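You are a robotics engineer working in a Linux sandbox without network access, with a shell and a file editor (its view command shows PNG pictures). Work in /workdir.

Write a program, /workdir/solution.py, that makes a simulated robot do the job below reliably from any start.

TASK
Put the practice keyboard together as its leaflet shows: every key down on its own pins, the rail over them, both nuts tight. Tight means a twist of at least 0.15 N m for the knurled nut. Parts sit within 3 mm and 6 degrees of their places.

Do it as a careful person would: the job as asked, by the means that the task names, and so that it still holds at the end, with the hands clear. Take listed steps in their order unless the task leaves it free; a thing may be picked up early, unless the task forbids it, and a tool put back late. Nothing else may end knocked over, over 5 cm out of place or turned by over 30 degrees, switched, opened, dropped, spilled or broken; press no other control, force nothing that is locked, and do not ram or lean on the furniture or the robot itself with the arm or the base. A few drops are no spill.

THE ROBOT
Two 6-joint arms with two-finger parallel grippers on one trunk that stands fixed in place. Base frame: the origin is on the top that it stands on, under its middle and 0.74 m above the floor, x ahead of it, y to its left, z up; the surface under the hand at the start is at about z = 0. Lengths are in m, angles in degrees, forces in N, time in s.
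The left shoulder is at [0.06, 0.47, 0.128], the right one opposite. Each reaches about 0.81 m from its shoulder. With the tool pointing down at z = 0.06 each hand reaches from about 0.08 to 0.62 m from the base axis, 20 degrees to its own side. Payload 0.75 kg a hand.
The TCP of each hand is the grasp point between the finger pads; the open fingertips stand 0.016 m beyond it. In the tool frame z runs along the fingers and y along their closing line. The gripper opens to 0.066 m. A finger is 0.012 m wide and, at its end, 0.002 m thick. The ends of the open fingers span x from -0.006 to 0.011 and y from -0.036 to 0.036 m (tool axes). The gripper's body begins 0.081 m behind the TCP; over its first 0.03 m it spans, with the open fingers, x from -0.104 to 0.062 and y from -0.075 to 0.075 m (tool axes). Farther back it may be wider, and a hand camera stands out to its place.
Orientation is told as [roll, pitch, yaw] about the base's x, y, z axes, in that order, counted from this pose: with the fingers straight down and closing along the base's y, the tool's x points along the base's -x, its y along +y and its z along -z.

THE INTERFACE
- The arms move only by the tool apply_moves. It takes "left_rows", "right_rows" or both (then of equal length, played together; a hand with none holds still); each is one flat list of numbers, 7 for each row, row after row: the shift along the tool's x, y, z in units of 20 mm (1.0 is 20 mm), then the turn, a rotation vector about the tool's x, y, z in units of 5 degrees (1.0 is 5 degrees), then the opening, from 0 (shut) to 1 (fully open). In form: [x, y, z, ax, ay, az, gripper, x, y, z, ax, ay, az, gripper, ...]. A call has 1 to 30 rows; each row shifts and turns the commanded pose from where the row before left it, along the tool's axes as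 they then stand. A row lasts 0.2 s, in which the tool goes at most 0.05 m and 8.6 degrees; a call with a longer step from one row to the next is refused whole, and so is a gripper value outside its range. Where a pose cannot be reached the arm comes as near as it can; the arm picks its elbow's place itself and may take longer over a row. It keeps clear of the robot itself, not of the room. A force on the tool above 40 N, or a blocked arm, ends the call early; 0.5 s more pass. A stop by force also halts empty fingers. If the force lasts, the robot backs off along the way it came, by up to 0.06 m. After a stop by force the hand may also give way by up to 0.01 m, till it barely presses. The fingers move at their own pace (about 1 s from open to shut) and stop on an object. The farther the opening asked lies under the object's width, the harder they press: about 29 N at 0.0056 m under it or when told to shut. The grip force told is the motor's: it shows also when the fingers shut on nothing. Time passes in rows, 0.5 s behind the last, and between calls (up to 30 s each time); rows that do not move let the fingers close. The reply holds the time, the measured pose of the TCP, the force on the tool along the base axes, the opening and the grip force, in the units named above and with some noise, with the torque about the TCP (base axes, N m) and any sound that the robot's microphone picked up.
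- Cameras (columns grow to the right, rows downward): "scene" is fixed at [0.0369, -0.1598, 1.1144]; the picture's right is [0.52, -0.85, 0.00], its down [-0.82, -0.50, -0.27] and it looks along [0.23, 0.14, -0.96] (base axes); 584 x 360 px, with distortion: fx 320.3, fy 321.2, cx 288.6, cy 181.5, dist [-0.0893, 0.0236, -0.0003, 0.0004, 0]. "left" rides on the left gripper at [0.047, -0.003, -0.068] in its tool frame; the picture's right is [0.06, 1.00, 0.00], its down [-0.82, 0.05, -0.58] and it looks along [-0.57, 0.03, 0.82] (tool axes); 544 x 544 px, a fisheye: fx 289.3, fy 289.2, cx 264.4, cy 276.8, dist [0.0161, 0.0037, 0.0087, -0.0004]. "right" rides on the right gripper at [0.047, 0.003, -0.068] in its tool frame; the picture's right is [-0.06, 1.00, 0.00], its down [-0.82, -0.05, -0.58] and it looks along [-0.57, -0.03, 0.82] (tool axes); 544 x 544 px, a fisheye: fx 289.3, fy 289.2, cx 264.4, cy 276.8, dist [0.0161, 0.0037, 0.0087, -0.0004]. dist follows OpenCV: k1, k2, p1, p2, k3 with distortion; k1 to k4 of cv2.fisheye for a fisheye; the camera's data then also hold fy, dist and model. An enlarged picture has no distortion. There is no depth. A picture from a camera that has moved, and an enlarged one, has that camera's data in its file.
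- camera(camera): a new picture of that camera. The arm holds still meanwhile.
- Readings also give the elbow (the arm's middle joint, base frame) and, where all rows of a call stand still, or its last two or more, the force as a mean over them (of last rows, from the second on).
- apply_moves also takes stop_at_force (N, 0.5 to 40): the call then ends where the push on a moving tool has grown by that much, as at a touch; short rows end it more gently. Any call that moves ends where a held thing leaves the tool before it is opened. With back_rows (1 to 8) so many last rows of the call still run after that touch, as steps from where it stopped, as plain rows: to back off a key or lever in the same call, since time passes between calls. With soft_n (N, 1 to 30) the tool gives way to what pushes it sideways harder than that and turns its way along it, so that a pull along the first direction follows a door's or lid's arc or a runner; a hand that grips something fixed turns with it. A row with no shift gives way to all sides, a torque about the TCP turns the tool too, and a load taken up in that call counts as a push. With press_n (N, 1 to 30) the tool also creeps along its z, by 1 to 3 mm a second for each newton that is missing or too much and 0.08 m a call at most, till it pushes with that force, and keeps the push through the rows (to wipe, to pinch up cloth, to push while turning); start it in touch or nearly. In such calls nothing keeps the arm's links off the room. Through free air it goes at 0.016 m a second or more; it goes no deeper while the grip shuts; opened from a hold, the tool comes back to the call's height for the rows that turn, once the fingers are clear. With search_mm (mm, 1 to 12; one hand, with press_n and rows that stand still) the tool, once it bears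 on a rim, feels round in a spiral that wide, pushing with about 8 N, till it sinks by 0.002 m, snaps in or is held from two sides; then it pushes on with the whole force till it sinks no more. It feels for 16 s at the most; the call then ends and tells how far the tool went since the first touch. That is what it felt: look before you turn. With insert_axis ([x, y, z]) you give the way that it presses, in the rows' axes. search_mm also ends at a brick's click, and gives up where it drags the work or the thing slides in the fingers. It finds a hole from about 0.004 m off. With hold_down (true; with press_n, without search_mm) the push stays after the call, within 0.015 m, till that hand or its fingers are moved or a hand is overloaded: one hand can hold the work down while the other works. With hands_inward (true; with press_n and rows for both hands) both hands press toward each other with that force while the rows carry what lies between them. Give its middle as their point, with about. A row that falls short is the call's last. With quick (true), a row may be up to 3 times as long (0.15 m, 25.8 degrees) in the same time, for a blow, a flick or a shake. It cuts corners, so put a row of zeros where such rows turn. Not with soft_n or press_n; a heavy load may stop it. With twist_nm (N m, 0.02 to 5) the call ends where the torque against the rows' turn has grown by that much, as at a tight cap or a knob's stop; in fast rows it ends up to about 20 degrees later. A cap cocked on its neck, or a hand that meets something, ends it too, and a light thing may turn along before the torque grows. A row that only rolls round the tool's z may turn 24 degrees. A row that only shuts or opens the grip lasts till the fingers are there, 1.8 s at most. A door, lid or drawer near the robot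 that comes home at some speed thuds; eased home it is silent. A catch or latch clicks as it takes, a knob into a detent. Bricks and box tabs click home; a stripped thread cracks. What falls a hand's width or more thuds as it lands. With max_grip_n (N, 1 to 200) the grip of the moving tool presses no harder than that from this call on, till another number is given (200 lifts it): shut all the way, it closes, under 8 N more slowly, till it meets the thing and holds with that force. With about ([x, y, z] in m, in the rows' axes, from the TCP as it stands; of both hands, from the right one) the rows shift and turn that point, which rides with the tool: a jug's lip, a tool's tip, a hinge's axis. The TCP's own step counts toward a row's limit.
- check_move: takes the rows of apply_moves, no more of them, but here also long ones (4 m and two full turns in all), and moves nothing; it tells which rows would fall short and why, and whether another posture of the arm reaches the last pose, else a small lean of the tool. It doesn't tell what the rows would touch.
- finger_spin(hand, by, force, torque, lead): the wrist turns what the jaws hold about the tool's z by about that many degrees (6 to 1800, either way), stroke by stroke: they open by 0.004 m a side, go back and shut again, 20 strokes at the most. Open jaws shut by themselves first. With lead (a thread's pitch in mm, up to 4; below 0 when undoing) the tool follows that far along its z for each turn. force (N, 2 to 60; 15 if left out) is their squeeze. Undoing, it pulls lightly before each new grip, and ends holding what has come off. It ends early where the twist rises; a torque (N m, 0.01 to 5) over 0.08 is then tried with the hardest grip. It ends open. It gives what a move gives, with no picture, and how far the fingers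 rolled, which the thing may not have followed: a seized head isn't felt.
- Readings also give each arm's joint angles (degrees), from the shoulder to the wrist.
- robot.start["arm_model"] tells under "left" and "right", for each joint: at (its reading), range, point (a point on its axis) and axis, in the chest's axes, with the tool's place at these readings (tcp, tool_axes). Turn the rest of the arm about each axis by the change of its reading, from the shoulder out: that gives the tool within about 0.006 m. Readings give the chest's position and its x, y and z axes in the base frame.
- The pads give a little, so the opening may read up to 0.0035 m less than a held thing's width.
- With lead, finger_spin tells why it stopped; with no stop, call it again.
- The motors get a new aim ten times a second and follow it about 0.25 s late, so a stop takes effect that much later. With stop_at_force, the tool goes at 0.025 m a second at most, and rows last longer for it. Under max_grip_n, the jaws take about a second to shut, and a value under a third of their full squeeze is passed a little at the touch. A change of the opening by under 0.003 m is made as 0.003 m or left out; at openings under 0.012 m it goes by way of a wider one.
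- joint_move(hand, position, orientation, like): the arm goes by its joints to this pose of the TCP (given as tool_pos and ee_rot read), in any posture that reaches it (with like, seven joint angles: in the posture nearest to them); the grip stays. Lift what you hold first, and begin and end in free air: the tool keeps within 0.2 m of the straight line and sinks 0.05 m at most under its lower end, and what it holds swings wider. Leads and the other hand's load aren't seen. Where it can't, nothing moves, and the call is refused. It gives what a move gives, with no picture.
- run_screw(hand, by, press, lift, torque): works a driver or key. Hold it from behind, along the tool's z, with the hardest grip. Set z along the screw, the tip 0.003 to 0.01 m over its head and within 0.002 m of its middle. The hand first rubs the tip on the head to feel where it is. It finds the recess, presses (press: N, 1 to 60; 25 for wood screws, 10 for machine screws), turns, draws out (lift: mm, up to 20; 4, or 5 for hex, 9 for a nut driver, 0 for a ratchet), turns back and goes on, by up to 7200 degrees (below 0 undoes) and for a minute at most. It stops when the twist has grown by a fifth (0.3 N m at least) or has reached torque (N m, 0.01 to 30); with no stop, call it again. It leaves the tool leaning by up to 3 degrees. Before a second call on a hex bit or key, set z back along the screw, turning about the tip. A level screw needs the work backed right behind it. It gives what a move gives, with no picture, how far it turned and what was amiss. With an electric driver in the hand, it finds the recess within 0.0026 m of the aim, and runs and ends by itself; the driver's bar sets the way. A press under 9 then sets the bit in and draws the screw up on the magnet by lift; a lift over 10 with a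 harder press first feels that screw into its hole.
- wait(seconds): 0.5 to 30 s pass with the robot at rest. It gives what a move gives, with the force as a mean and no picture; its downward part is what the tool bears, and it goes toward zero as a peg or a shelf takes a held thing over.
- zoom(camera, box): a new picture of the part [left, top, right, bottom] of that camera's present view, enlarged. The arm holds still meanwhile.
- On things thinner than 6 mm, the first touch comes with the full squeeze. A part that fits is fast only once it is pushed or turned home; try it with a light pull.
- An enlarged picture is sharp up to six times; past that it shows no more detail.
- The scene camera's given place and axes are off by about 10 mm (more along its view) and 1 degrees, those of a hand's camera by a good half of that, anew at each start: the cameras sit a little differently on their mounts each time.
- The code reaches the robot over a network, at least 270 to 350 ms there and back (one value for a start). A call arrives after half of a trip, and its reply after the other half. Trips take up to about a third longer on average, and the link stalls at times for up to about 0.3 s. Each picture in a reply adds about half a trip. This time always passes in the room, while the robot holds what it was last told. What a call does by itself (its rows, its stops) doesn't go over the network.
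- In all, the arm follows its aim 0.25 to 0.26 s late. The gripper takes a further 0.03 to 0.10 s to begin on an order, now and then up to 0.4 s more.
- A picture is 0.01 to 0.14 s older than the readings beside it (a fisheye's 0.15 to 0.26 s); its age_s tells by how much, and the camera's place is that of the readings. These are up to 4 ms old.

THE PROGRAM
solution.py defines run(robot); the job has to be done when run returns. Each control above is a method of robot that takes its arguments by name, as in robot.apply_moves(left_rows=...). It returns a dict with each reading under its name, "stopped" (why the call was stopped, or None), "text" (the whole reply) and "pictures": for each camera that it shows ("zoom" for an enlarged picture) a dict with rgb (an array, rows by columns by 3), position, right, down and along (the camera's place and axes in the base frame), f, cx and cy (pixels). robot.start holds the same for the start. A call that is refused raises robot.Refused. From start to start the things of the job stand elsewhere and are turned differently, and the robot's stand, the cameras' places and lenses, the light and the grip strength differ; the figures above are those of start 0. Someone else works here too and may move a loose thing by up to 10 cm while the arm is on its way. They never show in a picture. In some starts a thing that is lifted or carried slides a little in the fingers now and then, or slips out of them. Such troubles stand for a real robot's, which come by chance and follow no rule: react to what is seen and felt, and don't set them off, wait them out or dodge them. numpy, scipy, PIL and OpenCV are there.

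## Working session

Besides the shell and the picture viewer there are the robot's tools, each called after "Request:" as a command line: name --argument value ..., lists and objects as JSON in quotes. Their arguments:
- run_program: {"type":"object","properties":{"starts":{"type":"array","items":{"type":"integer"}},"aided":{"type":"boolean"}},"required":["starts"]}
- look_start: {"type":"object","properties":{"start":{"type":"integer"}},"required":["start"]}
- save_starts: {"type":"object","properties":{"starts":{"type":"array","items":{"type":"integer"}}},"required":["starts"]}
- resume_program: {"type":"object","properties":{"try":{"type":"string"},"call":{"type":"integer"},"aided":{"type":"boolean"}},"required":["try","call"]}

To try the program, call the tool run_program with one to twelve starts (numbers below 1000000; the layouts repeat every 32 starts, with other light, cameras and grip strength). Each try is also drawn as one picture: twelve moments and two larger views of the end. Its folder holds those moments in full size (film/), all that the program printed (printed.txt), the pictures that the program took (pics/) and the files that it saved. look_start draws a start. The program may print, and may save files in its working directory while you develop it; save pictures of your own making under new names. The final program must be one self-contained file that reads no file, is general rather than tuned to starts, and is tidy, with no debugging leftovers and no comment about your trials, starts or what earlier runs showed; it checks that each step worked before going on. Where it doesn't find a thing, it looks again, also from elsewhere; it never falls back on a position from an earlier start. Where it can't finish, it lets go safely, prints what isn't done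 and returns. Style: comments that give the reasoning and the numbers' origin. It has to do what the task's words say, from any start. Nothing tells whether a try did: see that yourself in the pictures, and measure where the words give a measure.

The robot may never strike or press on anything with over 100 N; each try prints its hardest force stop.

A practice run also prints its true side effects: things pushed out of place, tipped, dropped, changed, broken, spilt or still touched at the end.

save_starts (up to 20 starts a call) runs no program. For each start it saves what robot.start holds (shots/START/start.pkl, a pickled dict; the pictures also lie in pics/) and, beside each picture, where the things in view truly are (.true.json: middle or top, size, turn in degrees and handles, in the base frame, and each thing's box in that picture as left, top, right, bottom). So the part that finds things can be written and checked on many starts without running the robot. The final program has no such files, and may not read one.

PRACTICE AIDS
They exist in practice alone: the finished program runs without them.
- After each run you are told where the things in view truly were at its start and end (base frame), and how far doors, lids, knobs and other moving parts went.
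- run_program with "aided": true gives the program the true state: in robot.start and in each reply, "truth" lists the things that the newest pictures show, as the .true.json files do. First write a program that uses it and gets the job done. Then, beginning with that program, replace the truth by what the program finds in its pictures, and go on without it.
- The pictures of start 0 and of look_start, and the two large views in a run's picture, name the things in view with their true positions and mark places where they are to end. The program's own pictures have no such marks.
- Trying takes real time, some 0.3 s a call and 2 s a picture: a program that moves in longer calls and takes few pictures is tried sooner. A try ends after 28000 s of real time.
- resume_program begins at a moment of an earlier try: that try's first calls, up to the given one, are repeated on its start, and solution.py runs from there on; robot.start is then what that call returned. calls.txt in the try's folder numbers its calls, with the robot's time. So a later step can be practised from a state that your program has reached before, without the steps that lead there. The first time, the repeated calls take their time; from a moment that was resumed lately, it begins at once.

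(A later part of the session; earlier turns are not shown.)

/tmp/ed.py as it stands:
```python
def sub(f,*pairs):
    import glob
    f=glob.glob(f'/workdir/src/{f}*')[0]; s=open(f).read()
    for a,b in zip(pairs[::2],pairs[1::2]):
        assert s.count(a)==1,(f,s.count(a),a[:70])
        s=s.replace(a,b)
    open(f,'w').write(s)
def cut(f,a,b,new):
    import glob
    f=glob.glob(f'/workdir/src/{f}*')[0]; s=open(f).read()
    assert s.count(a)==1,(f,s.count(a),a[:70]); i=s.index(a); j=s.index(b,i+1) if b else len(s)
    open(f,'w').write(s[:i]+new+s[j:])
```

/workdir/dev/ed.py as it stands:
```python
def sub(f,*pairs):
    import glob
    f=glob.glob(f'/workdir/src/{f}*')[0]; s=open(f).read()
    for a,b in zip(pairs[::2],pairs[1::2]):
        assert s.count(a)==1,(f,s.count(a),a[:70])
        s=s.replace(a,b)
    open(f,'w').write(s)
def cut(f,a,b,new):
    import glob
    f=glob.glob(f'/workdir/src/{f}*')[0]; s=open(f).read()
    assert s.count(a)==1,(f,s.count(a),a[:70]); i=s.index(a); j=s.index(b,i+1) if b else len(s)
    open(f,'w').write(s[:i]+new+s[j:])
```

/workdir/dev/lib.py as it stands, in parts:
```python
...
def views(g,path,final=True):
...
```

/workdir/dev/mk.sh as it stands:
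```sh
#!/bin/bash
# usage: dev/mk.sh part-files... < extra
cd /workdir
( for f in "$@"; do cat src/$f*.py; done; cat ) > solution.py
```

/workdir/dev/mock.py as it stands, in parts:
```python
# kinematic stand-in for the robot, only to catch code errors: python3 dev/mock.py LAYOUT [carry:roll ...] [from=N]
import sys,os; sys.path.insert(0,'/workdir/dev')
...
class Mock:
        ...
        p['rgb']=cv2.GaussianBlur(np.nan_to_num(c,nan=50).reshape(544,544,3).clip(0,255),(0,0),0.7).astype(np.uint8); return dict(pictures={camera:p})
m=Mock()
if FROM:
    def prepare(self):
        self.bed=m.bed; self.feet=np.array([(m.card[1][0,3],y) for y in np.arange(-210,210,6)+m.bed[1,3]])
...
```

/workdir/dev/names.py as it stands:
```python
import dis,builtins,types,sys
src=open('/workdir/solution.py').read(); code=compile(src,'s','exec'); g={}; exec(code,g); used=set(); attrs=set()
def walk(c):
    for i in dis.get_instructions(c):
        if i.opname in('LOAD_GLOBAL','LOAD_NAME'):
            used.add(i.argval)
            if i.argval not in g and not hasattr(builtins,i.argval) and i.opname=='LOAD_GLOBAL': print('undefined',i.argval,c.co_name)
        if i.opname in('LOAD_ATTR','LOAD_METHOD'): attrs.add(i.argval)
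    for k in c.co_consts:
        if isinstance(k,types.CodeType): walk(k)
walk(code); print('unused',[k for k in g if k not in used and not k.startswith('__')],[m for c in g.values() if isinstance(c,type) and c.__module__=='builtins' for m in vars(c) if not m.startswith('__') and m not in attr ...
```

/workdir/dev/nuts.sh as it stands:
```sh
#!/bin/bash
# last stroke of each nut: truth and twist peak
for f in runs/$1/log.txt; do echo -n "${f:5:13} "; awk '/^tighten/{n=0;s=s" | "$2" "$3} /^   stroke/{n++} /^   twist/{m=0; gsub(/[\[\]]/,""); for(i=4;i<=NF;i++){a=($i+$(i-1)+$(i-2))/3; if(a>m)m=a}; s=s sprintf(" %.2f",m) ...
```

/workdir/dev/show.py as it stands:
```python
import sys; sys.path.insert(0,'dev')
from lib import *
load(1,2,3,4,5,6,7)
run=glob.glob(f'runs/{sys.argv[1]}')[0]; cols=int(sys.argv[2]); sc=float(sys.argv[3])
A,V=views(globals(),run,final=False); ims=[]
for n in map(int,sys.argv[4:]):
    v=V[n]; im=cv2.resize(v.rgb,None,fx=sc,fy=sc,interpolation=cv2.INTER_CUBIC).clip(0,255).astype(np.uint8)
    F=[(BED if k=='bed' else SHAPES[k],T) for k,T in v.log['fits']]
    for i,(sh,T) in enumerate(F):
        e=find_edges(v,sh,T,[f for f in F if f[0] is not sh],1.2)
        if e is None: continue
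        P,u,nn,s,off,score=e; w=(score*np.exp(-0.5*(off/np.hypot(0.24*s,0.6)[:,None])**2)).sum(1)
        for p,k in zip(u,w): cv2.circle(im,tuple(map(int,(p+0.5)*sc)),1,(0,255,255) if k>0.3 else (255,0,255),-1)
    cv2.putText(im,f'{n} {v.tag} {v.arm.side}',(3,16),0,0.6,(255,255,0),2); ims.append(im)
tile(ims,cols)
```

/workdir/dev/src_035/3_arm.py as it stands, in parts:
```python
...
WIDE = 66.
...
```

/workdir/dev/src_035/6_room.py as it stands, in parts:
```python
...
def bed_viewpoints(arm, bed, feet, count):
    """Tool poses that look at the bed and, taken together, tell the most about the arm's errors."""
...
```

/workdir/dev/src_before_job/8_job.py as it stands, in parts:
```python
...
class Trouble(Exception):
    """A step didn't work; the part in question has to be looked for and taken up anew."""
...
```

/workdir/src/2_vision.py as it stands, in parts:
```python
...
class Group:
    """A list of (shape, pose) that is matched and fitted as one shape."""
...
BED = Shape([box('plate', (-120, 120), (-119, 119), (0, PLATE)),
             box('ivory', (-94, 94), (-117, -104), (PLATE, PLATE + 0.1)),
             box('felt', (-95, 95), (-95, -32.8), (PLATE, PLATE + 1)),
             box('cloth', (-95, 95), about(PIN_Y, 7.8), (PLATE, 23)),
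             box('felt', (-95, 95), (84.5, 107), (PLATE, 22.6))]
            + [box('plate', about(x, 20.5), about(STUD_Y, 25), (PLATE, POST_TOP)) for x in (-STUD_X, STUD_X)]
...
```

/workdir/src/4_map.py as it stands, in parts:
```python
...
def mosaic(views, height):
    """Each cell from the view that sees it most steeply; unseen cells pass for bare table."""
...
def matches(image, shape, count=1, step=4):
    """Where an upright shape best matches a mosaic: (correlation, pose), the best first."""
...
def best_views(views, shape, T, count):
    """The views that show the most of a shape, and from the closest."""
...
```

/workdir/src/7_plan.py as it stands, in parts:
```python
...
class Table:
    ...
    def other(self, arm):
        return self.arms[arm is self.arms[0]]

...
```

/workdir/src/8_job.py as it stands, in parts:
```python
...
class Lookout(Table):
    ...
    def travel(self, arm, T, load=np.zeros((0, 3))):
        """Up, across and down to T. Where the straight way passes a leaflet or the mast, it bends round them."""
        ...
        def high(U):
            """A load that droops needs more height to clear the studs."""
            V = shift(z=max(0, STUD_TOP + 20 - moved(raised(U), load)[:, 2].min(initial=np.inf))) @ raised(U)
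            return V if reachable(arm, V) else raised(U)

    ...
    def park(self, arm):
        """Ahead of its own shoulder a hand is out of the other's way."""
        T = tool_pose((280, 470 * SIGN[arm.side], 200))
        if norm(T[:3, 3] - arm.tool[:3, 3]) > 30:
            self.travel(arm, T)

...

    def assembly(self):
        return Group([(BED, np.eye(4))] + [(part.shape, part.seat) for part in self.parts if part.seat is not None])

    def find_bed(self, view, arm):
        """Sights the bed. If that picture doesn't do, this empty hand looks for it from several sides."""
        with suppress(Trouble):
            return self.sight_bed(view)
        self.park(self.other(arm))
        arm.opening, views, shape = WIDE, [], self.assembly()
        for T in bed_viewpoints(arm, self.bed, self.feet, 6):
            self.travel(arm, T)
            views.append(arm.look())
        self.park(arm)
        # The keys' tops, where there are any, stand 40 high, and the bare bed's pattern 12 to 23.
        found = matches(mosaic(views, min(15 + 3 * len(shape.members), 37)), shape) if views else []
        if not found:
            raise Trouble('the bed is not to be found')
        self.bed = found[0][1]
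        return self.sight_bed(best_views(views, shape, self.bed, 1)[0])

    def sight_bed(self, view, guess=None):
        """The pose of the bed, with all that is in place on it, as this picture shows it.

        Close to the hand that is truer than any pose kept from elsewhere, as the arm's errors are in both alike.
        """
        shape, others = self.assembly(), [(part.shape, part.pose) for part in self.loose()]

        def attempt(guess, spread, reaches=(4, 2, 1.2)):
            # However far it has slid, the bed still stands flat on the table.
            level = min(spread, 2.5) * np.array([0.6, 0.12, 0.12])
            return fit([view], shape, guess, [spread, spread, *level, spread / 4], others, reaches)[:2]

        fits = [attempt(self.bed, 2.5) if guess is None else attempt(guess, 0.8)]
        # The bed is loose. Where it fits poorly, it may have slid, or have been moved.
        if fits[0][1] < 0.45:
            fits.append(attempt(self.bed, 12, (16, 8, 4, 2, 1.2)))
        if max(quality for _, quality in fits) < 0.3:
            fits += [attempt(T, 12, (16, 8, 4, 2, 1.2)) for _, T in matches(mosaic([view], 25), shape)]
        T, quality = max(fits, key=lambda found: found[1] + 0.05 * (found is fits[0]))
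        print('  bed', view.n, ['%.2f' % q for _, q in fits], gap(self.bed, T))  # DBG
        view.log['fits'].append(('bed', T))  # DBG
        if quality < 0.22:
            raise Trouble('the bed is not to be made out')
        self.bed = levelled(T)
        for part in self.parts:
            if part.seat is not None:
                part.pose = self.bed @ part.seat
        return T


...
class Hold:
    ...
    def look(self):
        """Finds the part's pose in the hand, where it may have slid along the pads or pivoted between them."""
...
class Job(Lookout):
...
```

```bash
cd /workdir; python3 - <<'E'
import sys; sys.path.insert(0,'dev')
from ed import *
cut(8,"    def assembly(","    def sight_bed(",'''    def assembly(self):
        return Group([(BED, np.eye(4))] + [(part.shape, part.seat) for part in self.parts if part.seat is not None])

    def bed_matches(self, views):
        """The bare bed's pattern lies some 18 high. Key by key that rises to the height of their tops."""
        shape = self.assembly()
        return [T for _, T in matches(mosaic(views, min(15 + 3 * len(shape.members), 37)), shape)]

    def find_bed(self, view, arm):
        """Sights the bed. If that picture won't do, this empty hand looks for it from several sides."""
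        with suppress(Trouble):
            return self.sight_bed(view)
        self.park(self.other(arm))
        arm.opening, views = WIDE, []
        for T in bed_viewpoints(arm, self.bed, self.feet, 6):
            self.travel(arm, T)
            views.append(arm.look())
        self.park(arm)
        for self.bed in self.bed_matches(views) if views else ():
            return self.sight_bed(best_views(views, BED, self.bed, 1)[0])
        raise Trouble('the bed is not to be found')

''')
sub(8,"for _, T in matches(mosaic([view], 25), shape)]","for T in self.bed_matches([view])]",
"""        for self.bed in self.bed_matches(views) if views else ():
            return self.sight_bed(best_views(views, BED, self.bed, 1)[0])
        raise Trouble('the bed is not to be found')
""","""        if not (found := views and self.bed_matches(views)):
            raise Trouble('the bed is not to be found')
        return self.sight_bed(best_views(views, BED, found[0], 1)[0], found[0])
""")
s=open('dev/mock.py').read()
s=s.replace("m=Mock()","m=Mock()\nif 'blind' in sys.argv:\n    _bm=Job.bed_matches; Job.bed_matches=lambda s,v: _bm(s,v) if len(v)>1 else []")
open('dev/mock.py','w').write(s)
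E
sed -n '/def sight_bed/,/return T/p' src/8_job.py
```

```text
    def sight_bed(self, view, guess=None):
        """The pose of the bed, with all that is in place on it, as this picture shows it.

        Close to the hand that is truer than any pose kept from elsewhere, as the arm's errors are in both alike.
        """
        shape, others = self.assembly(), [(part.shape, part.pose) for part in self.loose()]

        def attempt(guess, spread, reaches=(4, 2, 1.2)):
            # However far it has slid, the bed still stands flat on the table.
            level = min(spread, 2.5) * np.array([0.6, 0.12, 0.12])
            return fit([view], shape, guess, [spread, spread, *level, spread / 4], others, reaches)[:2]

        fits = [attempt(self.bed, 2.5) if guess is None else attempt(guess, 0.8)]
        # The bed is loose. Where it fits poorly, it may have slid, or have been moved.
        if fits[0][1] < 0.45:
            fits.append(attempt(self.bed, 12, (16, 8, 4, 2, 1.2)))
        if max(quality for _, quality in fits) < 0.3:
            fits += [attempt(T, 12, (16, 8, 4, 2, 1.2)) for T in self.bed_matches([view])]
        T, quality = max(fits, key=lambda found: found[1] + 0.05 * (found is fits[0]))
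        print('  bed', view.n, ['%.2f' % q for _, q in fits], gap(self.bed, T))  # DBG
        view.log['fits'].append(('bed', T))  # DBG
        if quality < 0.22:
            raise Trouble('the bed is not to be made out')
        self.bed = levelled(T)
        for part in self.parts:
            if part.seat is not None:
                part.pose = self.bed @ part.seat
        return T
```

```bash
cd /workdir; python3 - <<'E'
import sys; sys.path.insert(0,'dev')
from ed import *
sub(8,"        return self.sight_bed(best_views(views, BED, found[0], 1)[0], found[0])\n","        self.bed = found[0]\n        return self.sight_bed(best_views(views, BED, self.bed, 1)[0])\n")
E
cat dev/x2.py | dev/mk.sh 1 2 3 4 5 6 7 8; python3 dev/names.py; export OMP_NUM_THREADS=1; timeout 570 python3 dev/mock.py 8 from=12 bed=1 blind 2>&1 | tail; grep -v "^  [^b]" /tmp/mock8/log.txt | cut -c1-150 | head -20; cat /tmp/m9.out
```

```text
unused [] []
sharp: the bed is not to be made out @ 4
The keyboard is together and both nuts are tight. @ 65
cpu 128
t 716.3000000000143
sharp right -20/90/0/0 goal t 0.0
  bed 3 ['0.02', '0.02'] [-2.91  0.4   1.54  0.08 -0.1   0.51]
sharp: the bed is not to be made out
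  bed 4 ['0.01', '0.02'] [-2.35  0.02  0.68  0.1   0.05  0.27]
  bed 9 ['0.81'] [ 0.18 -1.71 -0.    0.    0.12 -1.99]
  bed 12 ['0.96'] [ 0.05  0.15  0.14  0.05  0.03 -0.03]
sharp right -20/90/0/0 goal t 119.7
  bed 18 ['0.80'] [ 0.02 -0.09  0.01  0.    0.    0.02]
  bed 19 ['0.85'] [-0.05 -0.02 -0.04  0.    0.05 -0.  ]
  bed 20 ['0.82'] [ 0.   -0.01 -0.04 -0.    0.07  0.02]
  bed 21 ['0.79'] [-0.04  0.02 -0.08 -0.01  0.07 -0.01]
rail left 0/90/0/0 goal t 85.3
  bed 25 ['0.86'] [ 0.01 -0.   -0.04 -0.03  0.1   0.  ]
  bed 26 ['0.87'] [ 0.   -0.03 -0.04 -0.    0.1  -0.01]
  bed 27 ['0.88'] [ 0.02  0.01 -0.06  0.01  0.08 -0.  ]
  bed 28 ['0.86'] [ 0.04 -0.01 -0.08 -0.   -0.    0.01]
nut right 0/30/0/0 (array([111.8 , -61.41]), 0) t 163.7
nut left 0/30/0/0 goal t 213.7
  bed 36 ['0.89'] [-0.08 -0.02 -0.15 -0.01  0.11 -0.03]
  bed 37 ['0.84'] [-0.01  0.02 -0.18 -0.    0.14 -0.  ]
teal: this is the blue key @ 1
The keyboard is together and both nuts are tight. @ 118
cpu 232
t 1043.600000000061
```

Request:
run_program --starts '[303,307,308,335,312,313,314,315,316,317,318,319]' --aided true

```text
start 303: the program ran to its end; ended at 2318 s after 1015 calls; force stops 0; side effects: none; picture: runs/036_start303/film.png
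truly, at the start (base frame, m): key bed middle [0.252, -0.223, 0.038], turned 81.0 degrees; red dot key middle [0.305, -0.481, 0.009], turned -88.0 degrees; sharp key middle [0.275, 0.103, 0.014], turned -88.0 degrees; orange dot key middle [0.263, 0.163, 0.009], turned -92.0 degrees; sharp key middle [0.334, -0.435, 0.014], turned 97.0 degrees; yellow dot key middle [0.529, 0.167, 0.009], turned 160.0 degrees; green dot key middle [0.244, -0.666, 0.009], turned 81.0 degrees; sharp key middle [0.585, -0.534, 0.014], turned -25.0 degrees; teal dot key middle [0.283, -0.057, 0.009], turned -89.0 degrees; sharp key middle [0.227, 0.22, 0.014], turned -102.0 degrees; blue dot key middle [0.32, -0.393, 0.009], turned -90.0 degrees; sharp key middle [0.305, -0.53, 0.014], turned -84.0 degrees; purple dot key middle [0.305, -0.577, 0.009], turned -89.0 degrees; pink dot key middle [0.288, 0.008, 0.009], turned -101.0 degrees; key stop rail middle [0.424, -0.217, 0.006], turned -88.0 degrees; knurled nut middle [0.399, -0.653, 0.007], turned 75.0 degrees
truly, at the end (base frame, m): key bed middle [0.25, -0.226, 0.038], turned 81.0 degrees; red dot key middle [0.234, -0.307, 0.033], turned 81.0 degrees; sharp key middle [0.226, -0.199, 0.038], turned 81.0 degrees; orange dot key middle [0.238, -0.284, 0.033], turned 81.0 degrees; sharp key middle [0.222, -0.224, 0.038], turned 80.0 degrees; yellow dot key middle [0.242, -0.26, 0.033], turned 81.0 degrees; green dot key middle [0.245, -0.237, 0.033], turned 81.0 degrees; sharp key middle [0.215, -0.266, 0.038], turned 81.0 degrees; teal dot key middle [0.249, -0.214, 0.033], turned 81.0 degrees; sharp key middle [0.23, -0.172, 0.038], turned 81.0 degrees; blue dot key middle [0.253, -0.191, 0.033], turned 81.0 degrees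; sharp key middle [0.21, -0.294, 0.038], turned 81.0 degrees; purple dot key middle [0.256, -0.168, 0.033], turned 81.0 degrees; pink dot key middle [0.26, -0.144, 0.033], turned 81.0 degrees; key stop rail middle [0.22, -0.222, 0.055], turned -99.0 degrees; knurled nut middle [0.236, -0.115, 0.068], turned -85.0 degrees
orange: it is not where it was @ 45
yellow: stopped in row 4 (left hand): the held thing left the tool; the commanded pose is now the measured one @ 62
blue: stopped in row 6 (right hand): the held thing left the tool; the commanded pose is now the measured one @ 92
blue: stopped in row 5 (right hand): the held thing left the tool; the commanded pose is now the measured one @ 97
blue: stopped in row 6 (right hand): the held thing left the tool; the commanded pose is now the measured one @ 102
sharp: stopped in row 6 (right hand): the held thing left the tool; the commanded pose is now the measured one @ 153
The keyboard is together and both nuts are tight. @ 218
cpu 233

start 307: the program ran to its end; ended at 1883 s after 851 calls; force stops 0; side effects: none; picture: runs/036_start307/film.png
truly, at the start (base frame, m): key bed middle [0.241, -0.123, 0.038], turned -82.0 degrees; red dot key middle [0.253, -0.395, 0.009], turned -92.0 degrees; sharp key middle [0.272, 0.092, 0.014], turned -89.0 degrees; orange dot key middle [0.185, 0.325, 0.009], turned -101.0 degrees; sharp key middle [0.267, -0.353, 0.014], turned -87.0 degrees; yellow dot key middle [0.205, 0.182, 0.009], turned -87.0 degrees; green dot key middle [0.265, -0.544, 0.009], turned -84.0 degrees; sharp key middle [0.281, -0.596, 0.014], turned 87.0 degrees; teal dot key middle [0.241, 0.05, 0.009], turned -93.0 degrees; sharp key middle [0.146, 0.248, 0.014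], turned 74.0 degrees; blue dot key middle [0.259, -0.294, 0.009], turned -91.0 degrees; sharp key middle [0.37, -0.434, 0.014], turned 92.0 degrees; purple dot key middle [0.299, -0.482, 0.009], turned -94.0 degrees; pink dot key middle [0.291, 0.131, 0.009], turned -92.0 degrees; key stop rail middle [0.433, 0.191, 0.006], turned -91.0 degrees; knurled nut middle [0.404, -0.531, 0.007], turned 84.0 degrees
truly, at the end (base frame, m): key bed middle [0.24, -0.123, 0.038], turned -82.0 degrees; red dot key middle [0.233, -0.04, 0.033], turned -82.0 degrees; sharp key middle [0.271, -0.142, 0.038], turned -82.0 degrees; orange dot key middle [0.237, -0.064, 0.033], turned -82.0 degrees; sharp key middle [0.259, -0.047, 0.038], turned -82.0 degrees; yellow dot key middle [0.238, -0.087, 0.033], turned -82.0 degrees; green dot key middle [0.242, -0.111, 0.033], turned -83.0 degrees; sharp key middle [0.263, -0.075, 0.038], turned -82.0 degrees; teal dot key middle [0.244, -0.135, 0.033], turned -82.0 degrees; sharp key middle [0.274, -0.169, 0.038], turned -82.0 degrees; blue dot key middle [0.248, -0.157, 0.033], turned -82.0 degrees; sharp key middle [0.268, -0.116, 0.038], turned -83.0 degrees; purple dot key middle [0.251, -0.18, 0.033], turned -82.0 degrees; pink dot key middle [0.255, -0.204, 0.033], turned -82.0 degrees; key stop rail middle [0.272, -0.118, 0.055], turned -82.0 degrees; knurled nut middle [0.257, -0.012, 0.068], turned -80.0 degrees
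nut: stopped in row 7 (right hand): the held thing left the tool; the commanded pose is now the measured one @ 174
The keyboard is together and both nuts are tight. @ 193
cpu 159

start 308: the program ran to its end; ended at 1836 s after 848 calls; force stops 0; side effects: none; picture: runs/036_start308/film.png
truly, at the start (base frame, m): key bed middle [0.321, -0.021, 0.038], turned -94.0 degrees; red dot key middle [0.324, -0.261, 0.009], turned -82.0 degrees; sharp key middle [0.298, 0.184, 0.014], turned -91.0 degrees; orange dot key middle [0.331, 0.411, 0.009], turned -96.0 degrees; sharp key middle [0.482, -0.193, 0.014], turned -7.0 degrees; yellow dot key middle [0.314, 0.484, 0.009], turned 89.0 degrees; green dot key middle [0.293, -0.427, 0.009], turned -96.0 degrees; sharp key middle [0.317, -0.497, 0.014], turned -85.0 degrees; teal dot key middle [0.32, 0.143, 0.009], turned -90.0 degrees; sharp key middle [0.348, 0.331, 0.014], turned -80.0 degrees; blue dot key middle [0.334, -0.187, 0.009], turned -88.0 degrees; sharp key middle [0.325, -0.335, 0.014], turned 91.0 degrees; purple dot key middle [0.32, -0.378, 0.009], turned -90.0 degrees; pink dot key middle [0.233, 0.252, 0.009], turned -103.0 degrees; key stop rail middle [0.569, 0.323, 0.006], turned 144.0 degrees; knurled nut middle [0.513, -0.424, 0.007], turned 10.0 degrees
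truly, at the end (base frame, m): key bed middle [0.321, -0.022, 0.038], turned -95.0 degrees; red dot key middle [0.33, 0.06, 0.033], turned -95.0 degrees; sharp key middle [0.353, 0.021, 0.038], turned -95.0 degrees; orange dot key middle [0.328, 0.036, 0.033], turned -94.0 degrees; sharp key middle [0.345, -0.075, 0.038], turned -94.0 degrees; yellow dot key middle [0.326, 0.014, 0.033], turned -94.0 degrees; green dot key middle [0.325, -0.01, 0.033], turned -94.0 degrees; sharp key middle [0.347, -0.048, 0.038], turned -94.0 degrees; teal dot key middle [0.323, -0.034, 0.033], turned -94.0 degrees; sharp key middle [0.355, 0.049, 0.038], turned -94.0 degrees; blue dot key middle [0.32, -0.057, 0.033], turned -94.0 degrees; sharp key middle [0.35, -0.021, 0.038], turned -95.0 degrees; purple dot key middle [0.319, -0.081, 0.033], turned -95.0 degrees; pink dot key middle [0.317, -0.104, 0.033], turned -94.0 degrees; key stop rail middle [0.351, -0.023, 0.055], turned 85.0 degrees; knurled nut middle [0.36, 0.083, 0.068], turned 69.0 degrees
orange: it is not where it was @ 49
nut: stopped in row 29 (right hand): the held thing left the tool; the commanded pose is now the measured one @ 154
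The keyboard is together and both nuts are tight. @ 193
cpu 204

start 335: the program ran to its end; ended at 1877 s after 842 calls; force stops 0; side effects: none; picture: runs/036_start335/film.png
truly, at the start (base frame, m): key bed middle [0.252, -0.223, 0.038], turned 81.0 degrees; red dot key middle [0.305, -0.481, 0.009], turned -88.0 degrees; sharp key middle [0.275, 0.103, 0.014], turned -88.0 degrees; orange dot key middle [0.263, 0.163, 0.009], turned -92.0 degrees; sharp key middle [0.334, -0.435, 0.014], turned 97.0 degrees; yellow dot key middle [0.529, 0.167, 0.009], turned 160.0 degrees; green dot key middle [0.244, -0.666, 0.009], turned 81.0 degrees; sharp key middle [0.585, -0.533, 0.014], turned -25.0 degrees; teal dot key middle [0.283, -0.057, 0.009], turned -89.0 degrees; sharp key middle [0.227, 0.22, 0.014], turned -102.0 degrees; blue dot key middle [0.32, -0.393, 0.009], turned -90.0 degrees; sharp key middle [0.305, -0.53, 0.014], turned -84.0 degrees; purple dot key middle [0.305, -0.577, 0.009], turned -89.0 degrees; pink dot key middle [0.288, 0.008, 0.009], turned -101.0 degrees; key stop rail middle [0.424, -0.217, 0.006], turned -88.0 degrees; knurled nut middle [0.399, -0.653, 0.007], turned 75.0 degrees
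truly, at the end (base frame, m): key bed middle [0.251, -0.224, 0.038], turned 81.0 degrees; red dot key middle [0.236, -0.305, 0.033], turned 81.0 degrees; sharp key middle [0.227, -0.197, 0.038], turned 81.0 degrees; orange dot key middle [0.24, -0.282, 0.033], turned 82.0 degrees; sharp key middle [0.223, -0.224, 0.038], turned 82.0 degrees; yellow dot key middle [0.243, -0.259, 0.033], turned 82.0 degrees; green dot key middle [0.246, -0.236, 0.033], turned 81.0 degrees; sharp key middle [0.217, -0.265, 0.038], turned 82.0 degrees; teal dot key middle [0.251, -0.212, 0.033], turned 81.0 degrees; sharp key middle [0.231, -0.171, 0.038], turned 82.0 degrees; blue dot key middle [0.254, -0.189, 0.033], turned 81.0 degrees; sharp key middle [0.213, -0.292, 0.038], turned 81.0 degrees; purple dot key middle [0.257, -0.166, 0.033], turned 82.0 degrees; pink dot key middle [0.261, -0.143, 0.033], turned 81.0 degrees; key stop rail middle [0.221, -0.22, 0.055], turned -99.0 degrees; knurled nut middle [0.237, -0.113, 0.068], turned -82.0 degrees
red: it is not where it was @ 38
The keyboard is together and both nuts are tight. @ 192
cpu 159

start 312: the program ran to its end; ended at 1918 s after 838 calls; force stops 0; side effects: none; picture: runs/036_start312/film.png
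truly, at the start (base frame, m): key bed middle [0.34, -0.215, 0.038], turned -94.0 degrees; red dot key middle [0.373, -0.482, 0.009], turned -85.0 degrees; sharp key middle [0.356, 0.147, 0.014], turned -86.0 degrees; orange dot key middle [0.275, 0.203, 0.009], turned -81.0 degrees; sharp key middle [0.331, -0.435, 0.014], turned -92.0 degrees; yellow dot key middle [0.318, 0.081, 0.009], turned -88.0 degrees; green dot key middle [0.32, -0.64, 0.009], turned -90.0 degrees; sharp key middle [0.289, -0.689, 0.014], turned 99.0 degrees; teal dot key middle [0.356, -0.039, 0.009], turned -90.0 degrees; sharp key middle [0.26, 0.267, 0.014], turned -80.0 degrees; blue dot key middle [0.356, -0.383, 0.009], turned -98.0 degrees; sharp key middle [0.495, -0.536, 0.014], turned -87.0 degrees; purple dot key middle [0.223, -0.579, 0.009], turned -84.0 degrees; pink dot key middle [0.313, 0.021, 0.009], turned -93.0 degrees; key stop rail middle [0.511, 0.163, 0.006], turned 71.0 degrees; knurled nut middle [0.56, -0.489, 0.007], turned 143.0 degrees
truly, at the end (base frame, m): key bed middle [0.34, -0.215, 0.038], turned -94.0 degrees; red dot key middle [0.349, -0.134, 0.033], turned -94.0 degrees; sharp key middle [0.367, -0.241, 0.038], turned -94.0 degrees; orange dot key middle [0.347, -0.157, 0.033], turned -94.0 degrees; sharp key middle [0.374, -0.145, 0.038], turned -95.0 degrees; yellow dot key middle [0.345, -0.181, 0.033], turned -95.0 degrees; green dot key middle [0.344, -0.204, 0.033], turned -94.0 degrees; sharp key middle [0.37, -0.214, 0.038], turned -94.0 degrees; teal dot key middle [0.343, -0.227, 0.033], turned -94.0 degrees; sharp key middle [0.365, -0.267, 0.038], turned -94.0 degrees; blue dot key middle [0.341, -0.251, 0.033], turned -94.0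 degrees; sharp key middle [0.372, -0.173, 0.038], turned -94.0 degrees; purple dot key middle [0.339, -0.274, 0.033], turned -94.0 degrees; pink dot key middle [0.336, -0.297, 0.033], turned -94.0 degrees; key stop rail middle [0.372, -0.218, 0.055], turned -94.0 degrees; knurled nut middle [0.363, -0.325, 0.068], turned -37.0 degrees
yellow: it is not where it was @ 56
purple: stopped in row 6 (right hand): the held thing left the tool; the commanded pose is now the measured on @ 89
sharp: stopped in row 12 (left hand): the held thing left the tool; the commanded pose is now the measured one @ 130
The keyboard is together and both nuts are tight. @ 198
cpu 191

start 313: the program ran to its end; ended at 1789 s after 855 calls; force stops 0; side effects: none; picture: runs/036_start313/film.png
truly, at the start (base frame, m): key bed middle [0.291, -0.027, 0.038], turned -80.0 degrees; red dot key middle [0.292, -0.318, 0.009], turned -84.0 degrees; sharp key middle [0.345, 0.192, 0.014], turned -90.0 degrees; orange dot key middle [0.299, 0.413, 0.009], turned -66.0 degrees; sharp key middle [0.303, -0.253, 0.014], turned -76.0 degrees; yellow dot key middle [0.243, 0.286, 0.009], turned -83.0 degrees; green dot key middle [0.32, -0.44, 0.009], turned -90.0 degrees; sharp key middle [0.323, -0.497, 0.014], turned -72.0 degrees; teal dot key middle [0.275, 0.158, 0.009], turned -89.0 degrees; sharp key middle [0.345, 0.338, 0.014], turned -90.0 degrees; blue dot key middle [0.32, -0.193, 0.009], turned -90.0 degrees; sharp key middle [0.576, -0.301, 0.014], turned 118.0 degrees; purple dot key middle [0.324, -0.391, 0.009], turned -94.0 degrees; pink dot key middle [0.27, 0.225, 0.009], turned -90.0 degrees; key stop rail middle [0.533, 0.379, 0.006], turned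 -118.0 degrees; knurled nut middle [0.477, -0.455, 0.007], turned 55.0 degrees
truly, at the end (base frame, m): key bed middle [0.29, -0.027, 0.038], turned -80.0 degrees; red dot key middle [0.278, 0.054, 0.033], turned -80.0 degrees; sharp key middle [0.321, -0.045, 0.038], turned -80.0 degrees; orange dot key middle [0.284, 0.032, 0.033], turned -80.0 degrees; sharp key middle [0.31, 0.022, 0.038], turned -80.0 degrees; yellow dot key middle [0.286, 0.008, 0.033], turned -80.0 degrees; green dot key middle [0.291, -0.015, 0.033], turned -80.0 degrees; sharp key middle [0.316, -0.019, 0.038], turned -80.0 degrees; teal dot key middle [0.294, -0.038, 0.033], turned -80.0 degrees; sharp key middle [0.307, 0.05, 0.038], turned -80.0 degrees; blue dot key middle [0.298, -0.061, 0.033], turned -80.0 degrees; sharp key middle [0.325, -0.072, 0.038], turned -80.0 degrees; purple dot key middle [0.303, -0.084, 0.033], turned -80.0 degrees; pink dot key middle [0.306, -0.108, 0.033], turned -80.0 degrees; key stop rail middle [0.32, -0.022, 0.055], turned -80.0 degrees; knurled nut middle [0.338, -0.128, 0.068], turned -97.0 degrees
The keyboard is together and both nuts are tight. @ 202
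cpu 158

start 314: the program ran to its end; ended at 2398 s after 1050 calls; force stops 0; side effects: none; picture: runs/036_start314/film.png
truly, at the start (base frame, m): key bed middle [0.316, -0.079, 0.038], turned -93.0 degrees; red dot key middle [0.212, -0.344, 0.009], turned -85.0 degrees; sharp key middle [0.332, 0.141, 0.014], turned -98.0 degrees; orange dot key middle [0.32, 0.335, 0.009], turned -90.0 degrees; sharp key middle [0.345, -0.292, 0.014], turned -90.0 degrees; yellow dot key middle [0.291, 0.219, 0.009], turned -99.0 degrees; green dot key middle [0.288, -0.501, 0.009], turned -104.0 degrees; sharp key middle [0.516, -0.463, 0.014], turned -8.0 degrees; teal dot key middle [0.271, 0.388, 0.009], turned 82.0 degrees; sharp key middle [0.352, 0.274, 0.014], turned -88.0 degrees; blue dot key middle [0.249, -0.254, 0.009], turned -91.0 degrees; sharp key middle [0.345, -0.386, 0.014], turned -90.0 degrees; purple dot key middle [0.321, -0.434, 0.009], turned -87.0 degrees; pink dot key middle [0.197, 0.086, 0.009], turned -91.0 degrees; key stop rail middle [0.548, 0.327, 0.006], turned 125.0 degrees; knurled nut middle [0.393, -0.35, 0.007], turned -76.0 degrees
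truly, at the end (base frame, m): key bed middle [0.315, -0.079, 0.038], turned -93.0 degrees; red dot key middle [0.323, 0.003, 0.033], turned -93.0 degrees; sharp key middle [0.341, -0.105, 0.038], turned -94.0 degrees; orange dot key middle [0.321, -0.021, 0.033], turned -93.0 degrees; sharp key middle [0.349, -0.008, 0.038], turned -93.0 degrees; yellow dot key middle [0.32, -0.044, 0.033], turned -93.0 degrees; green dot key middle [0.32, -0.068, 0.033], turned -93.0 degrees; sharp key middle [0.344, -0.078, 0.038], turned -93.0 degrees; teal dot key middle [0.317, -0.092, 0.033], turned -93.0 degrees; sharp key middle [0.341, -0.132, 0.038], turned -94.0 degrees; blue dot key middle [0.316, -0.115, 0.033], turned -93.0 degrees; sharp key middle [0.347, -0.037, 0.038], turned -94.0 degrees; purple dot key middle [0.314, -0.139, 0.033], turned -94.0 degrees; pink dot key middle [0.315, -0.162, 0.033], turned -94.0 degrees; key stop rail middle [0.345, -0.08, 0.055], turned 87.0 degrees; knurled nut middle [0.352, 0.027, 0.068], turned -21.0 degrees
red: it is not where it was @ 38
pink: stopped in row 6 (right hand): the held thing left the tool; the commanded pose is now the measured one @ 96
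pink: stopped in row 6 (right hand): the held thing left the tool; the commanded pose is now the measured one @ 102
pink: stopped in row 5 (right hand): the held thing left the tool; the commanded pose is now the measured one @ 118
The keyboard is together and both nuts are tight. @ 238
cpu 337

start 315: the program ran to its end; ended at 1749 s after 806 calls; force stops 0; side effects: none; picture: runs/036_start315/film.png
truly, at the start (base frame, m): key bed middle [0.317, -0.231, 0.038], turned -90.0 degrees; red dot key middle [0.312, -0.497, 0.009], turned -87.0 degrees; sharp key middle [0.374, -0.012, 0.014], turned -92.0 degrees; orange dot key middle [0.236, 0.236, 0.009], turned -96.0 degrees; sharp key middle [0.387, -0.445, 0.014], turned -87.0 degrees; yellow dot key middle [0.201, 0.099, 0.009], turned -91.0 degrees; green dot key middle [0.232, -0.637, 0.009], turned -90.0 degrees; sharp key middle [0.477, -0.65, 0.014], turned -65.0 degrees; teal dot key middle [0.246, -0.056, 0.009], turned -88.0 degrees; sharp key middle [0.274, 0.159, 0.014], turned -84.0 degrees; blue dot key middle [0.358, -0.398, 0.009], turned -85.0 degrees; sharp key middle [0.345, -0.536, 0.014], turned -90.0 degrees; purple dot key middle [0.433, -0.578, 0.009], turned -89.0 degrees; pink dot key middle [0.255, 0.036, 0.009], turned -96.0 degrees; key stop rail middle [0.526, 0.178, 0.006], turned -77.0 degrees; knurled nut middle [0.469, -0.254, 0.007], turned -130.0 degrees
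truly, at the end (base frame, m): key bed middle [0.317, -0.231, 0.038], turned -90.0 degrees; red dot key middle [0.319, -0.149, 0.033], turned -89.0 degrees; sharp key middle [0.345, -0.254, 0.038], turned -90.0 degrees; orange dot key middle [0.321, -0.172, 0.033], turned -90.0 degrees; sharp key middle [0.346, -0.158, 0.038], turned -90.0 degrees; yellow dot key middle [0.32, -0.196, 0.033], turned -90.0 degrees; green dot key middle [0.319, -0.219, 0.033], turned -90.0 degrees; sharp key middle [0.344, -0.186, 0.038], turned -90.0 degrees; teal dot key middle [0.32, -0.243, 0.033], turned -90.0 degrees; sharp key middle [0.345, -0.281, 0.038], turned -89.0 degrees; blue dot key middle [0.32, -0.266, 0.033], turned -90.0 degrees; sharp key middle [0.345, -0.227, 0.038], turned -89.0 degrees; purple dot key middle [0.321, -0.29, 0.033], turned -90.0 degrees; pink dot key middle [0.32, -0.314, 0.033], turned -90.0 degrees; key stop rail middle [0.348, -0.232, 0.055], turned 90.0 degrees; knurled nut middle [0.348, -0.123, 0.068], turned 66.0 degrees
The keyboard is together and both nuts are tight. @ 186
cpu 153

start 316: the program ran to its end; ended at 1743 s after 804 calls; force stops 0; side effects: none; picture: runs/036_start316/film.png
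truly, at the start (base frame, m): key bed middle [0.323, -0.017, 0.038], turned -8.0 degrees; red dot key middle [0.272, -0.3, 0.009], turned -82.0 degrees; sharp key middle [0.336, 0.202, 0.014], turned -87.0 degrees; orange dot key middle [0.402, 0.455, 0.009], turned -98.0 degrees; sharp key middle [0.285, -0.245, 0.014], turned 86.0 degrees; yellow dot key middle [0.215, 0.3, 0.009], turned -90.0 degrees; green dot key middle [0.332, -0.435, 0.009], turned -92.0 degrees; sharp key middle [0.322, -0.476, 0.014], turned -88.0 degrees; teal dot key middle [0.306, 0.15, 0.009], turned -88.0 degrees; sharp key middle [0.333, 0.377, 0.014], turned -86.0 degrees; blue dot key middle [0.329, -0.195, 0.009], turned -95.0 degrees; sharp key middle [0.583, -0.354, 0.014], turned -174.0 degrees; purple dot key middle [0.288, -0.373, 0.009], turned -99.0 degrees; pink dot key middle [0.233, 0.248, 0.009], turned -95.0 degrees; key stop rail middle [0.468, 0.257, 0.006], turned -95.0 degrees; knurled nut middle [0.418, -0.253, 0.007], turned 28.0 degrees
truly, at the end (base frame, m): key bed middle [0.323, -0.018, 0.038], turned -8.0 degrees; red dot key middle [0.242, -0.004, 0.033], turned -8.0 degrees; sharp key middle [0.324, 0.01, 0.038], turned -8.0 degrees; orange dot key middle [0.266, -0.007, 0.033], turned -8.0 degrees; sharp key middle [0.255, 0.02, 0.038], turned -8.0 degrees; yellow dot key middle [0.289, -0.01, 0.033], turned -8.0 degrees; green dot key middle [0.312, -0.013, 0.033], turned -8.0 degrees; sharp key middle [0.283, 0.018, 0.038], turned -8.0 degrees; teal dot key middle [0.335, -0.017, 0.033], turned -8.0 degrees; sharp key middle [0.35, 0.007, 0.038], turned -7.0 degrees; blue dot key middle [0.358, -0.02, 0.033], turned -7.0 degrees; sharp key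 middle [0.377, 0.003, 0.038], turned -8.0 degrees; purple dot key middle [0.382, -0.023, 0.033], turned -8.0 degrees; pink dot key middle [0.405, -0.027, 0.033], turned -8.0 degrees; key stop rail middle [0.328, 0.013, 0.055], turned -7.0 degrees; knurled nut middle [0.221, 0.028, 0.068], turned -117.0 degrees
sharp: stopped in row 4 (right hand): the held thing left the tool; the commanded pose is now the measured one @ 123
The keyboard is together and both nuts are tight. @ 179
cpu 157

start 317: the program ran to its end; ended at 1645 s after 758 calls; force stops 0; side effects: none; picture: runs/036_start317/film.png
truly, at the start (base frame, m): key bed middle [0.247, -0.041, 0.038], turned 89.0 degrees; red dot key middle [0.219, -0.237, 0.009], turned -88.0 degrees; sharp key middle [0.35, 0.198, 0.014], turned -89.0 degrees; orange dot key middle [0.331, 0.433, 0.009], turned -116.0 degrees; sharp key middle [0.576, -0.378, 0.014], turned 72.0 degrees; yellow dot key middle [0.468, -0.015, 0.009], turned 1.0 degrees; green dot key middle [0.308, -0.445, 0.009], turned 91.0 degrees; sharp key middle [0.342, -0.488, 0.014], turned -87.0 degrees; teal dot key middle [0.318, 0.145, 0.009], turned -84.0 degrees; sharp key middle [0.279, 0.336, 0.014], turned -79.0 degrees; blue dot key middle [0.339, -0.192, 0.009], turned -90.0 degrees; sharp key middle [0.221, -0.322, 0.014], turned -80.0 degrees; purple dot key middle [0.294, -0.386, 0.009], turned -80.0 degrees; pink dot key middle [0.302, 0.252, 0.009], turned -95.0 degrees; key stop rail middle [0.482, 0.226, 0.006], turned -87.0 degrees; knurled nut middle [0.415, -0.118, 0.007], turned -21.0 degrees
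truly, at the end (base frame, m): key bed middle [0.247, -0.042, 0.038], turned 89.0 degrees; red dot key middle [0.243, -0.124, 0.033], turned 89.0 degrees; sharp key middle [0.22, 0.009, 0.038], turned 89.0 degrees; orange dot key middle [0.244, -0.101, 0.033], turned 89.0 degrees; sharp key middle [0.219, -0.044, 0.038], turned 89.0 degrees; yellow dot key middle [0.244, -0.077, 0.033], turned 89.0 degrees; green dot key middle [0.243, -0.054, 0.033], turned 89.0 degrees; sharp key middle [0.217, -0.086, 0.038], turned 89.0 degrees; teal dot key middle [0.245, -0.03, 0.033], turned 89.0 degrees; sharp key middle [0.218, -0.018, 0.038], turned 89.0 degrees; blue dot key middle [0.245, -0.007, 0.033], turned 89.0 degrees; sharp key middle [0.218, -0.114, 0.038], turned 89.0 degrees; purple dot key middle [0.245, 0.016, 0.033], turned 89.0 degrees; pink dot key middle [0.245, 0.04, 0.033], turned 89.0 degrees; key stop rail middle [0.215, -0.041, 0.055], turned 89.0 degrees; knurled nut middle [0.214, -0.149, 0.068], turned -175.0 degrees
The keyboard is together and both nuts are tight. @ 175
cpu 133

start 318: the program ran to its end; ended at 2003 s after 959 calls; force stops 0; side effects: none; picture: runs/036_start318/film.png
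truly, at the start (base frame, m): key bed middle [0.335, -0.224, 0.038], turned -89.0 degrees; red dot key middle [0.338, -0.479, 0.009], turned -91.0 degrees; sharp key middle [0.345, -0.008, 0.014], turned -90.0 degrees; orange dot key middle [0.451, 0.22, 0.009], turned -96.0 degrees; sharp key middle [0.323, -0.439, 0.014], turned -89.0 degrees; yellow dot key middle [0.31, 0.076, 0.009], turned -91.0 degrees; green dot key middle [0.249, -0.628, 0.009], turned -88.0 degrees; sharp key middle [0.319, -0.692, 0.014], turned 91.0 degrees; teal dot key middle [0.3, -0.05, 0.009], turned -94.0 degrees; sharp key middle [0.307, 0.149, 0.014], turned -93.0 degrees; blue dot key middle [0.29, -0.389, 0.009], turned -82.0 degrees; sharp key middle [0.346, -0.538, 0.014], turned -88.0 degrees; purple dot key middle [0.248, -0.579, 0.009], turned -90.0 degrees; pink dot key middle [0.305, 0.03, 0.009], turned -88.0 degrees; key stop rail middle [0.587, 0.077, 0.006], turned -166.0 degrees; knurled nut middle [0.542, -0.578, 0.007], turned 76.0 degrees
truly, at the end (base frame, m): key bed middle [0.335, -0.224, 0.038], turned -89.0 degrees; red dot key middle [0.338, -0.142, 0.033], turned -89.0 degrees; sharp key middle [0.365, -0.248, 0.038], turned -90.0 degrees; orange dot key middle [0.338, -0.166, 0.033], turned -90.0 degrees; sharp key middle [0.364, -0.221, 0.038], turned -89.0 degrees; yellow dot key middle [0.338, -0.189, 0.033], turned -89.0 degrees; green dot key middle [0.338, -0.212, 0.033], turned -89.0 degrees; sharp key middle [0.362, -0.179, 0.038], turned -90.0 degrees; teal dot key middle [0.338, -0.236, 0.033], turned -89.0 degrees; sharp key middle [0.363, -0.273, 0.038], turned -89.0 degrees; blue dot key middle [0.339, -0.259, 0.033], turned -89.0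 degrees; sharp key middle [0.364, -0.151, 0.038], turned -89.0 degrees; purple dot key middle [0.339, -0.283, 0.033], turned -90.0 degrees; pink dot key middle [0.34, -0.307, 0.033], turned -89.0 degrees; key stop rail middle [0.592, 0.062, 0.006], turned -169.0 degrees; knurled nut middle [0.542, -0.578, 0.007], turned 76.0 degrees
orange: stopped in row 1 (left hand): the held thing left the tool; the commanded pose is now the measured one @ 46
yellow: it is not where it was @ 62
yellow: stopped in row 5 (left hand): the held thing left the tool; the commanded pose is now the measured one @ 67
sharp: stopped in row 5 (right hand): the held thing left the tool; the commanded pose is now the measured one @ 132
rail: the fingers closed to 0 mm @ 162
rail: no hand gets to it @ 165
rail: no hand gets to it @ 189
rail: no hand gets to it @ 207
rail: no hand gets to it @ 231
rail: no hand gets to it @ 249
rail: no hand gets to it @ 273
Stopped: too many tries. Not done: rail, nut, nut @ 273
cpu 280

start 319: the program ran to its end; ended at 1905 s after 864 calls; force stops 0; side effects: none; picture: runs/036_start319/film.png
truly, at the start (base frame, m): key bed middle [0.236, -0.108, 0.038], turned -88.0 degrees; red dot key middle [0.314, -0.369, 0.009], turned -94.0 degrees; sharp key middle [0.568, 0.184, 0.014], turned 30.0 degrees; orange dot key middle [0.257, 0.292, 0.009], turned -80.0 degrees; sharp key middle [0.459, -0.328, 0.014], turned -7.0 degrees; yellow dot key middle [0.245, 0.166, 0.009], turned -82.0 degrees; green dot key middle [0.297, -0.542, 0.009], turned -89.0 degrees; sharp key middle [0.359, -0.594, 0.014], turned -83.0 degrees; teal dot key middle [0.306, 0.079, 0.009], turned -88.0 degrees; sharp key middle [0.312, 0.218,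 0.014], turned -86.0 degrees; blue dot key middle [0.281, -0.271, 0.009], turned -84.0 degrees; sharp key middle [0.326, -0.411, 0.014], turned -88.0 degrees; purple dot key middle [0.315, -0.5, 0.009], turned -91.0 degrees; pink dot key middle [0.235, 0.361, 0.009], turned 92.0 degrees; key stop rail middle [0.463, 0.178, 0.006], turned -88.0 degrees; knurled nut middle [0.527, -0.43, 0.007], turned -101.0 degrees
truly, at the end (base frame, m): key bed middle [0.236, -0.108, 0.038], turned -88.0 degrees; red dot key middle [0.236, -0.026, 0.033], turned -88.0 degrees; sharp key middle [0.267, -0.158, 0.038], turned -88.0 degrees; orange dot key middle [0.237, -0.049, 0.033], turned -88.0 degrees; sharp key middle [0.264, -0.104, 0.038], turned -88.0 degrees; yellow dot key middle [0.237, -0.072, 0.033], turned -88.0 degrees; green dot key middle [0.24, -0.096, 0.033], turned -88.0 degrees; sharp key middle [0.262, -0.063, 0.038], turned -88.0 degrees; teal dot key middle [0.239, -0.119, 0.033], turned -87.0 degrees; sharp key middle [0.264, -0.13, 0.038], turned -87.0 degrees; blue dot key middle [0.24, -0.143, 0.033], turned -87.0 degrees; sharp key middle [0.262, -0.034, 0.038], turned -88.0 degrees; purple dot key middle [0.24, -0.167, 0.033], turned -88.0 degrees; pink dot key middle [0.241, -0.19, 0.033], turned -88.0 degrees; key stop rail middle [0.266, -0.106, 0.055], turned -88.0 degrees; knurled nut middle [0.263, 0.001, 0.068], turned -11.0 degrees
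teal: it is not where it was @ 70
The keyboard is together and both nuts are tight. @ 191
cpu 156
```

```bash
cd /workdir; sed -n '/^rail/,$p' runs/036_start318/log.txt | grep -v anchor | cut -c1-200 | head -40; grep "found rail" runs/036_start318/log.txt | head -1; python3 dev/show.py 036_start318 3 1 160 161 162 163 164
```

```text
rail left 90/90/30/12 (array([111.8 , -61.41]), 0) t 1232.4
  sight 160 0.94 [ 1.13  1.71  1.45 -0.04 -0.07 -0.08] 
  sight 161 0.93 [-0.42 -0.35  0.09 -0.19 -0.06  0.  ] 
  down -1.6 -0.2 0.7
  width 0.0 22
rail: the fingers closed to 0 mm
  found rail [596.35  66.82  -2.1 ] -79 0 tilt 0 err 6
rail: no hand gets to it
  found rail [582.29  63.85   0.  ] -79 0 tilt 0 err 10
rail: no hand gets to it
  found rail [594.31  68.96   0.76] 101 0 tilt 21 err 6
rail: no hand gets to it
  found rail [582.35  63.92   0.  ] 101 0 tilt 0 err 10
rail: no hand gets to it
  found rail [581.37  63.81   0.  ] -79 0 tilt 0 err 11
rail: no hand gets to it
  found rail [582.08  64.04   0.  ] 101 0 tilt 0 err 10
rail: no hand gets to it
Stopped: too many tries. Not done: rail, nut, nut
  found rail [591.23  81.77   0.  ] 104 0 tilt 0 err 6
```

```bash
cd /workdir; bash dev/nuts.sh '036*'; grep -h "peck\|pushed" runs/036_start303/log.txt runs/036_start335/log.txt | head -40; grep -c "this is the" runs/036*/log.txt
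```

```text
036_start303/  | right 42 0.30 0.31 | right 46 0.33 0.29
036_start307/  | left 46 0.33 0.33 | right 46 0.32 0.33
036_start308/  | left 46 0.32 0.35 | right 46 0.32 0.33
036_start312/  | right 46 0.31 0.36 | right 45 0.32 0.31
036_start313/  | left 46 0.31 0.34 | right 46 0.31 0.35
036_start314/  | left 46 0.32 0.28 | right 45 0.32 0.25
036_start315/  | right 45 0.32 0.33 | right 46 0.32 0.36
036_start316/  | left 46 0.34 0.31 | left 19 0.20 0.30 0.23
036_start317/  | right 45 0.35 0.36 | right 46 0.31 0.30
036_start318/ 
036_start319/  | left 46 0.34 0.32 | right 46 0.31 0.34
036_start335/  | right 43 0.32 0.33 | right 46 0.31 0.35
   peck 0 [0. 0.] [ 0.46 -1.32 12.11] 8.2
  pushed 0 [ 0.43 -1.55 11.11] -69 right 9.611083985623196 7.5
  pushed 0 [ 0.14 -0.07  8.5 ] -69 right 8.610892456537087 1.6
  pushed 0 [0.14 0.27 6.29] -69 right 5.997272605606966 1.7
  pushed 0 [0.17 0.82 4.39] -69 right 3.787644291412221 6.2
   peck 0 [0. 0.] [-0.55  0.48  6.37] 1.8
  pushed 0 [-0.46  0.66  5.17] -40 right 3.0 10.4
   peck 0 [0. 0.] [-0.83  1.   10.56] -0.2
  pushed 0 [-1.05  1.28  8.45] -69 right 8.061724804287167 2.2
  pushed 0 [-0.92  1.66  5.75] -69 right 5.945299299533502 1.6
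  pushed 0 [-0.95  1.59  5.65] -69 right 3.2517987983976298 9.6
   peck 0 [0. 0.] [-0.44  0.11  7.94] 1.4
  pushed 0 [-0.16  0.5   5.33] -41 right 3.0 4.9
runs/036_start303/log.txt:0
runs/036_start307/log.txt:0
runs/036_start308/log.txt:0
runs/036_start312/log.txt:0
runs/036_start313/log.txt:0
runs/036_start314/log.txt:0
runs/036_start315/log.txt:0
runs/036_start316/log.txt:0
runs/036_start317/log.txt:0
runs/036_start318/log.txt:0
runs/036_start319/log.txt:0
runs/036_start335/log.txt:0
```

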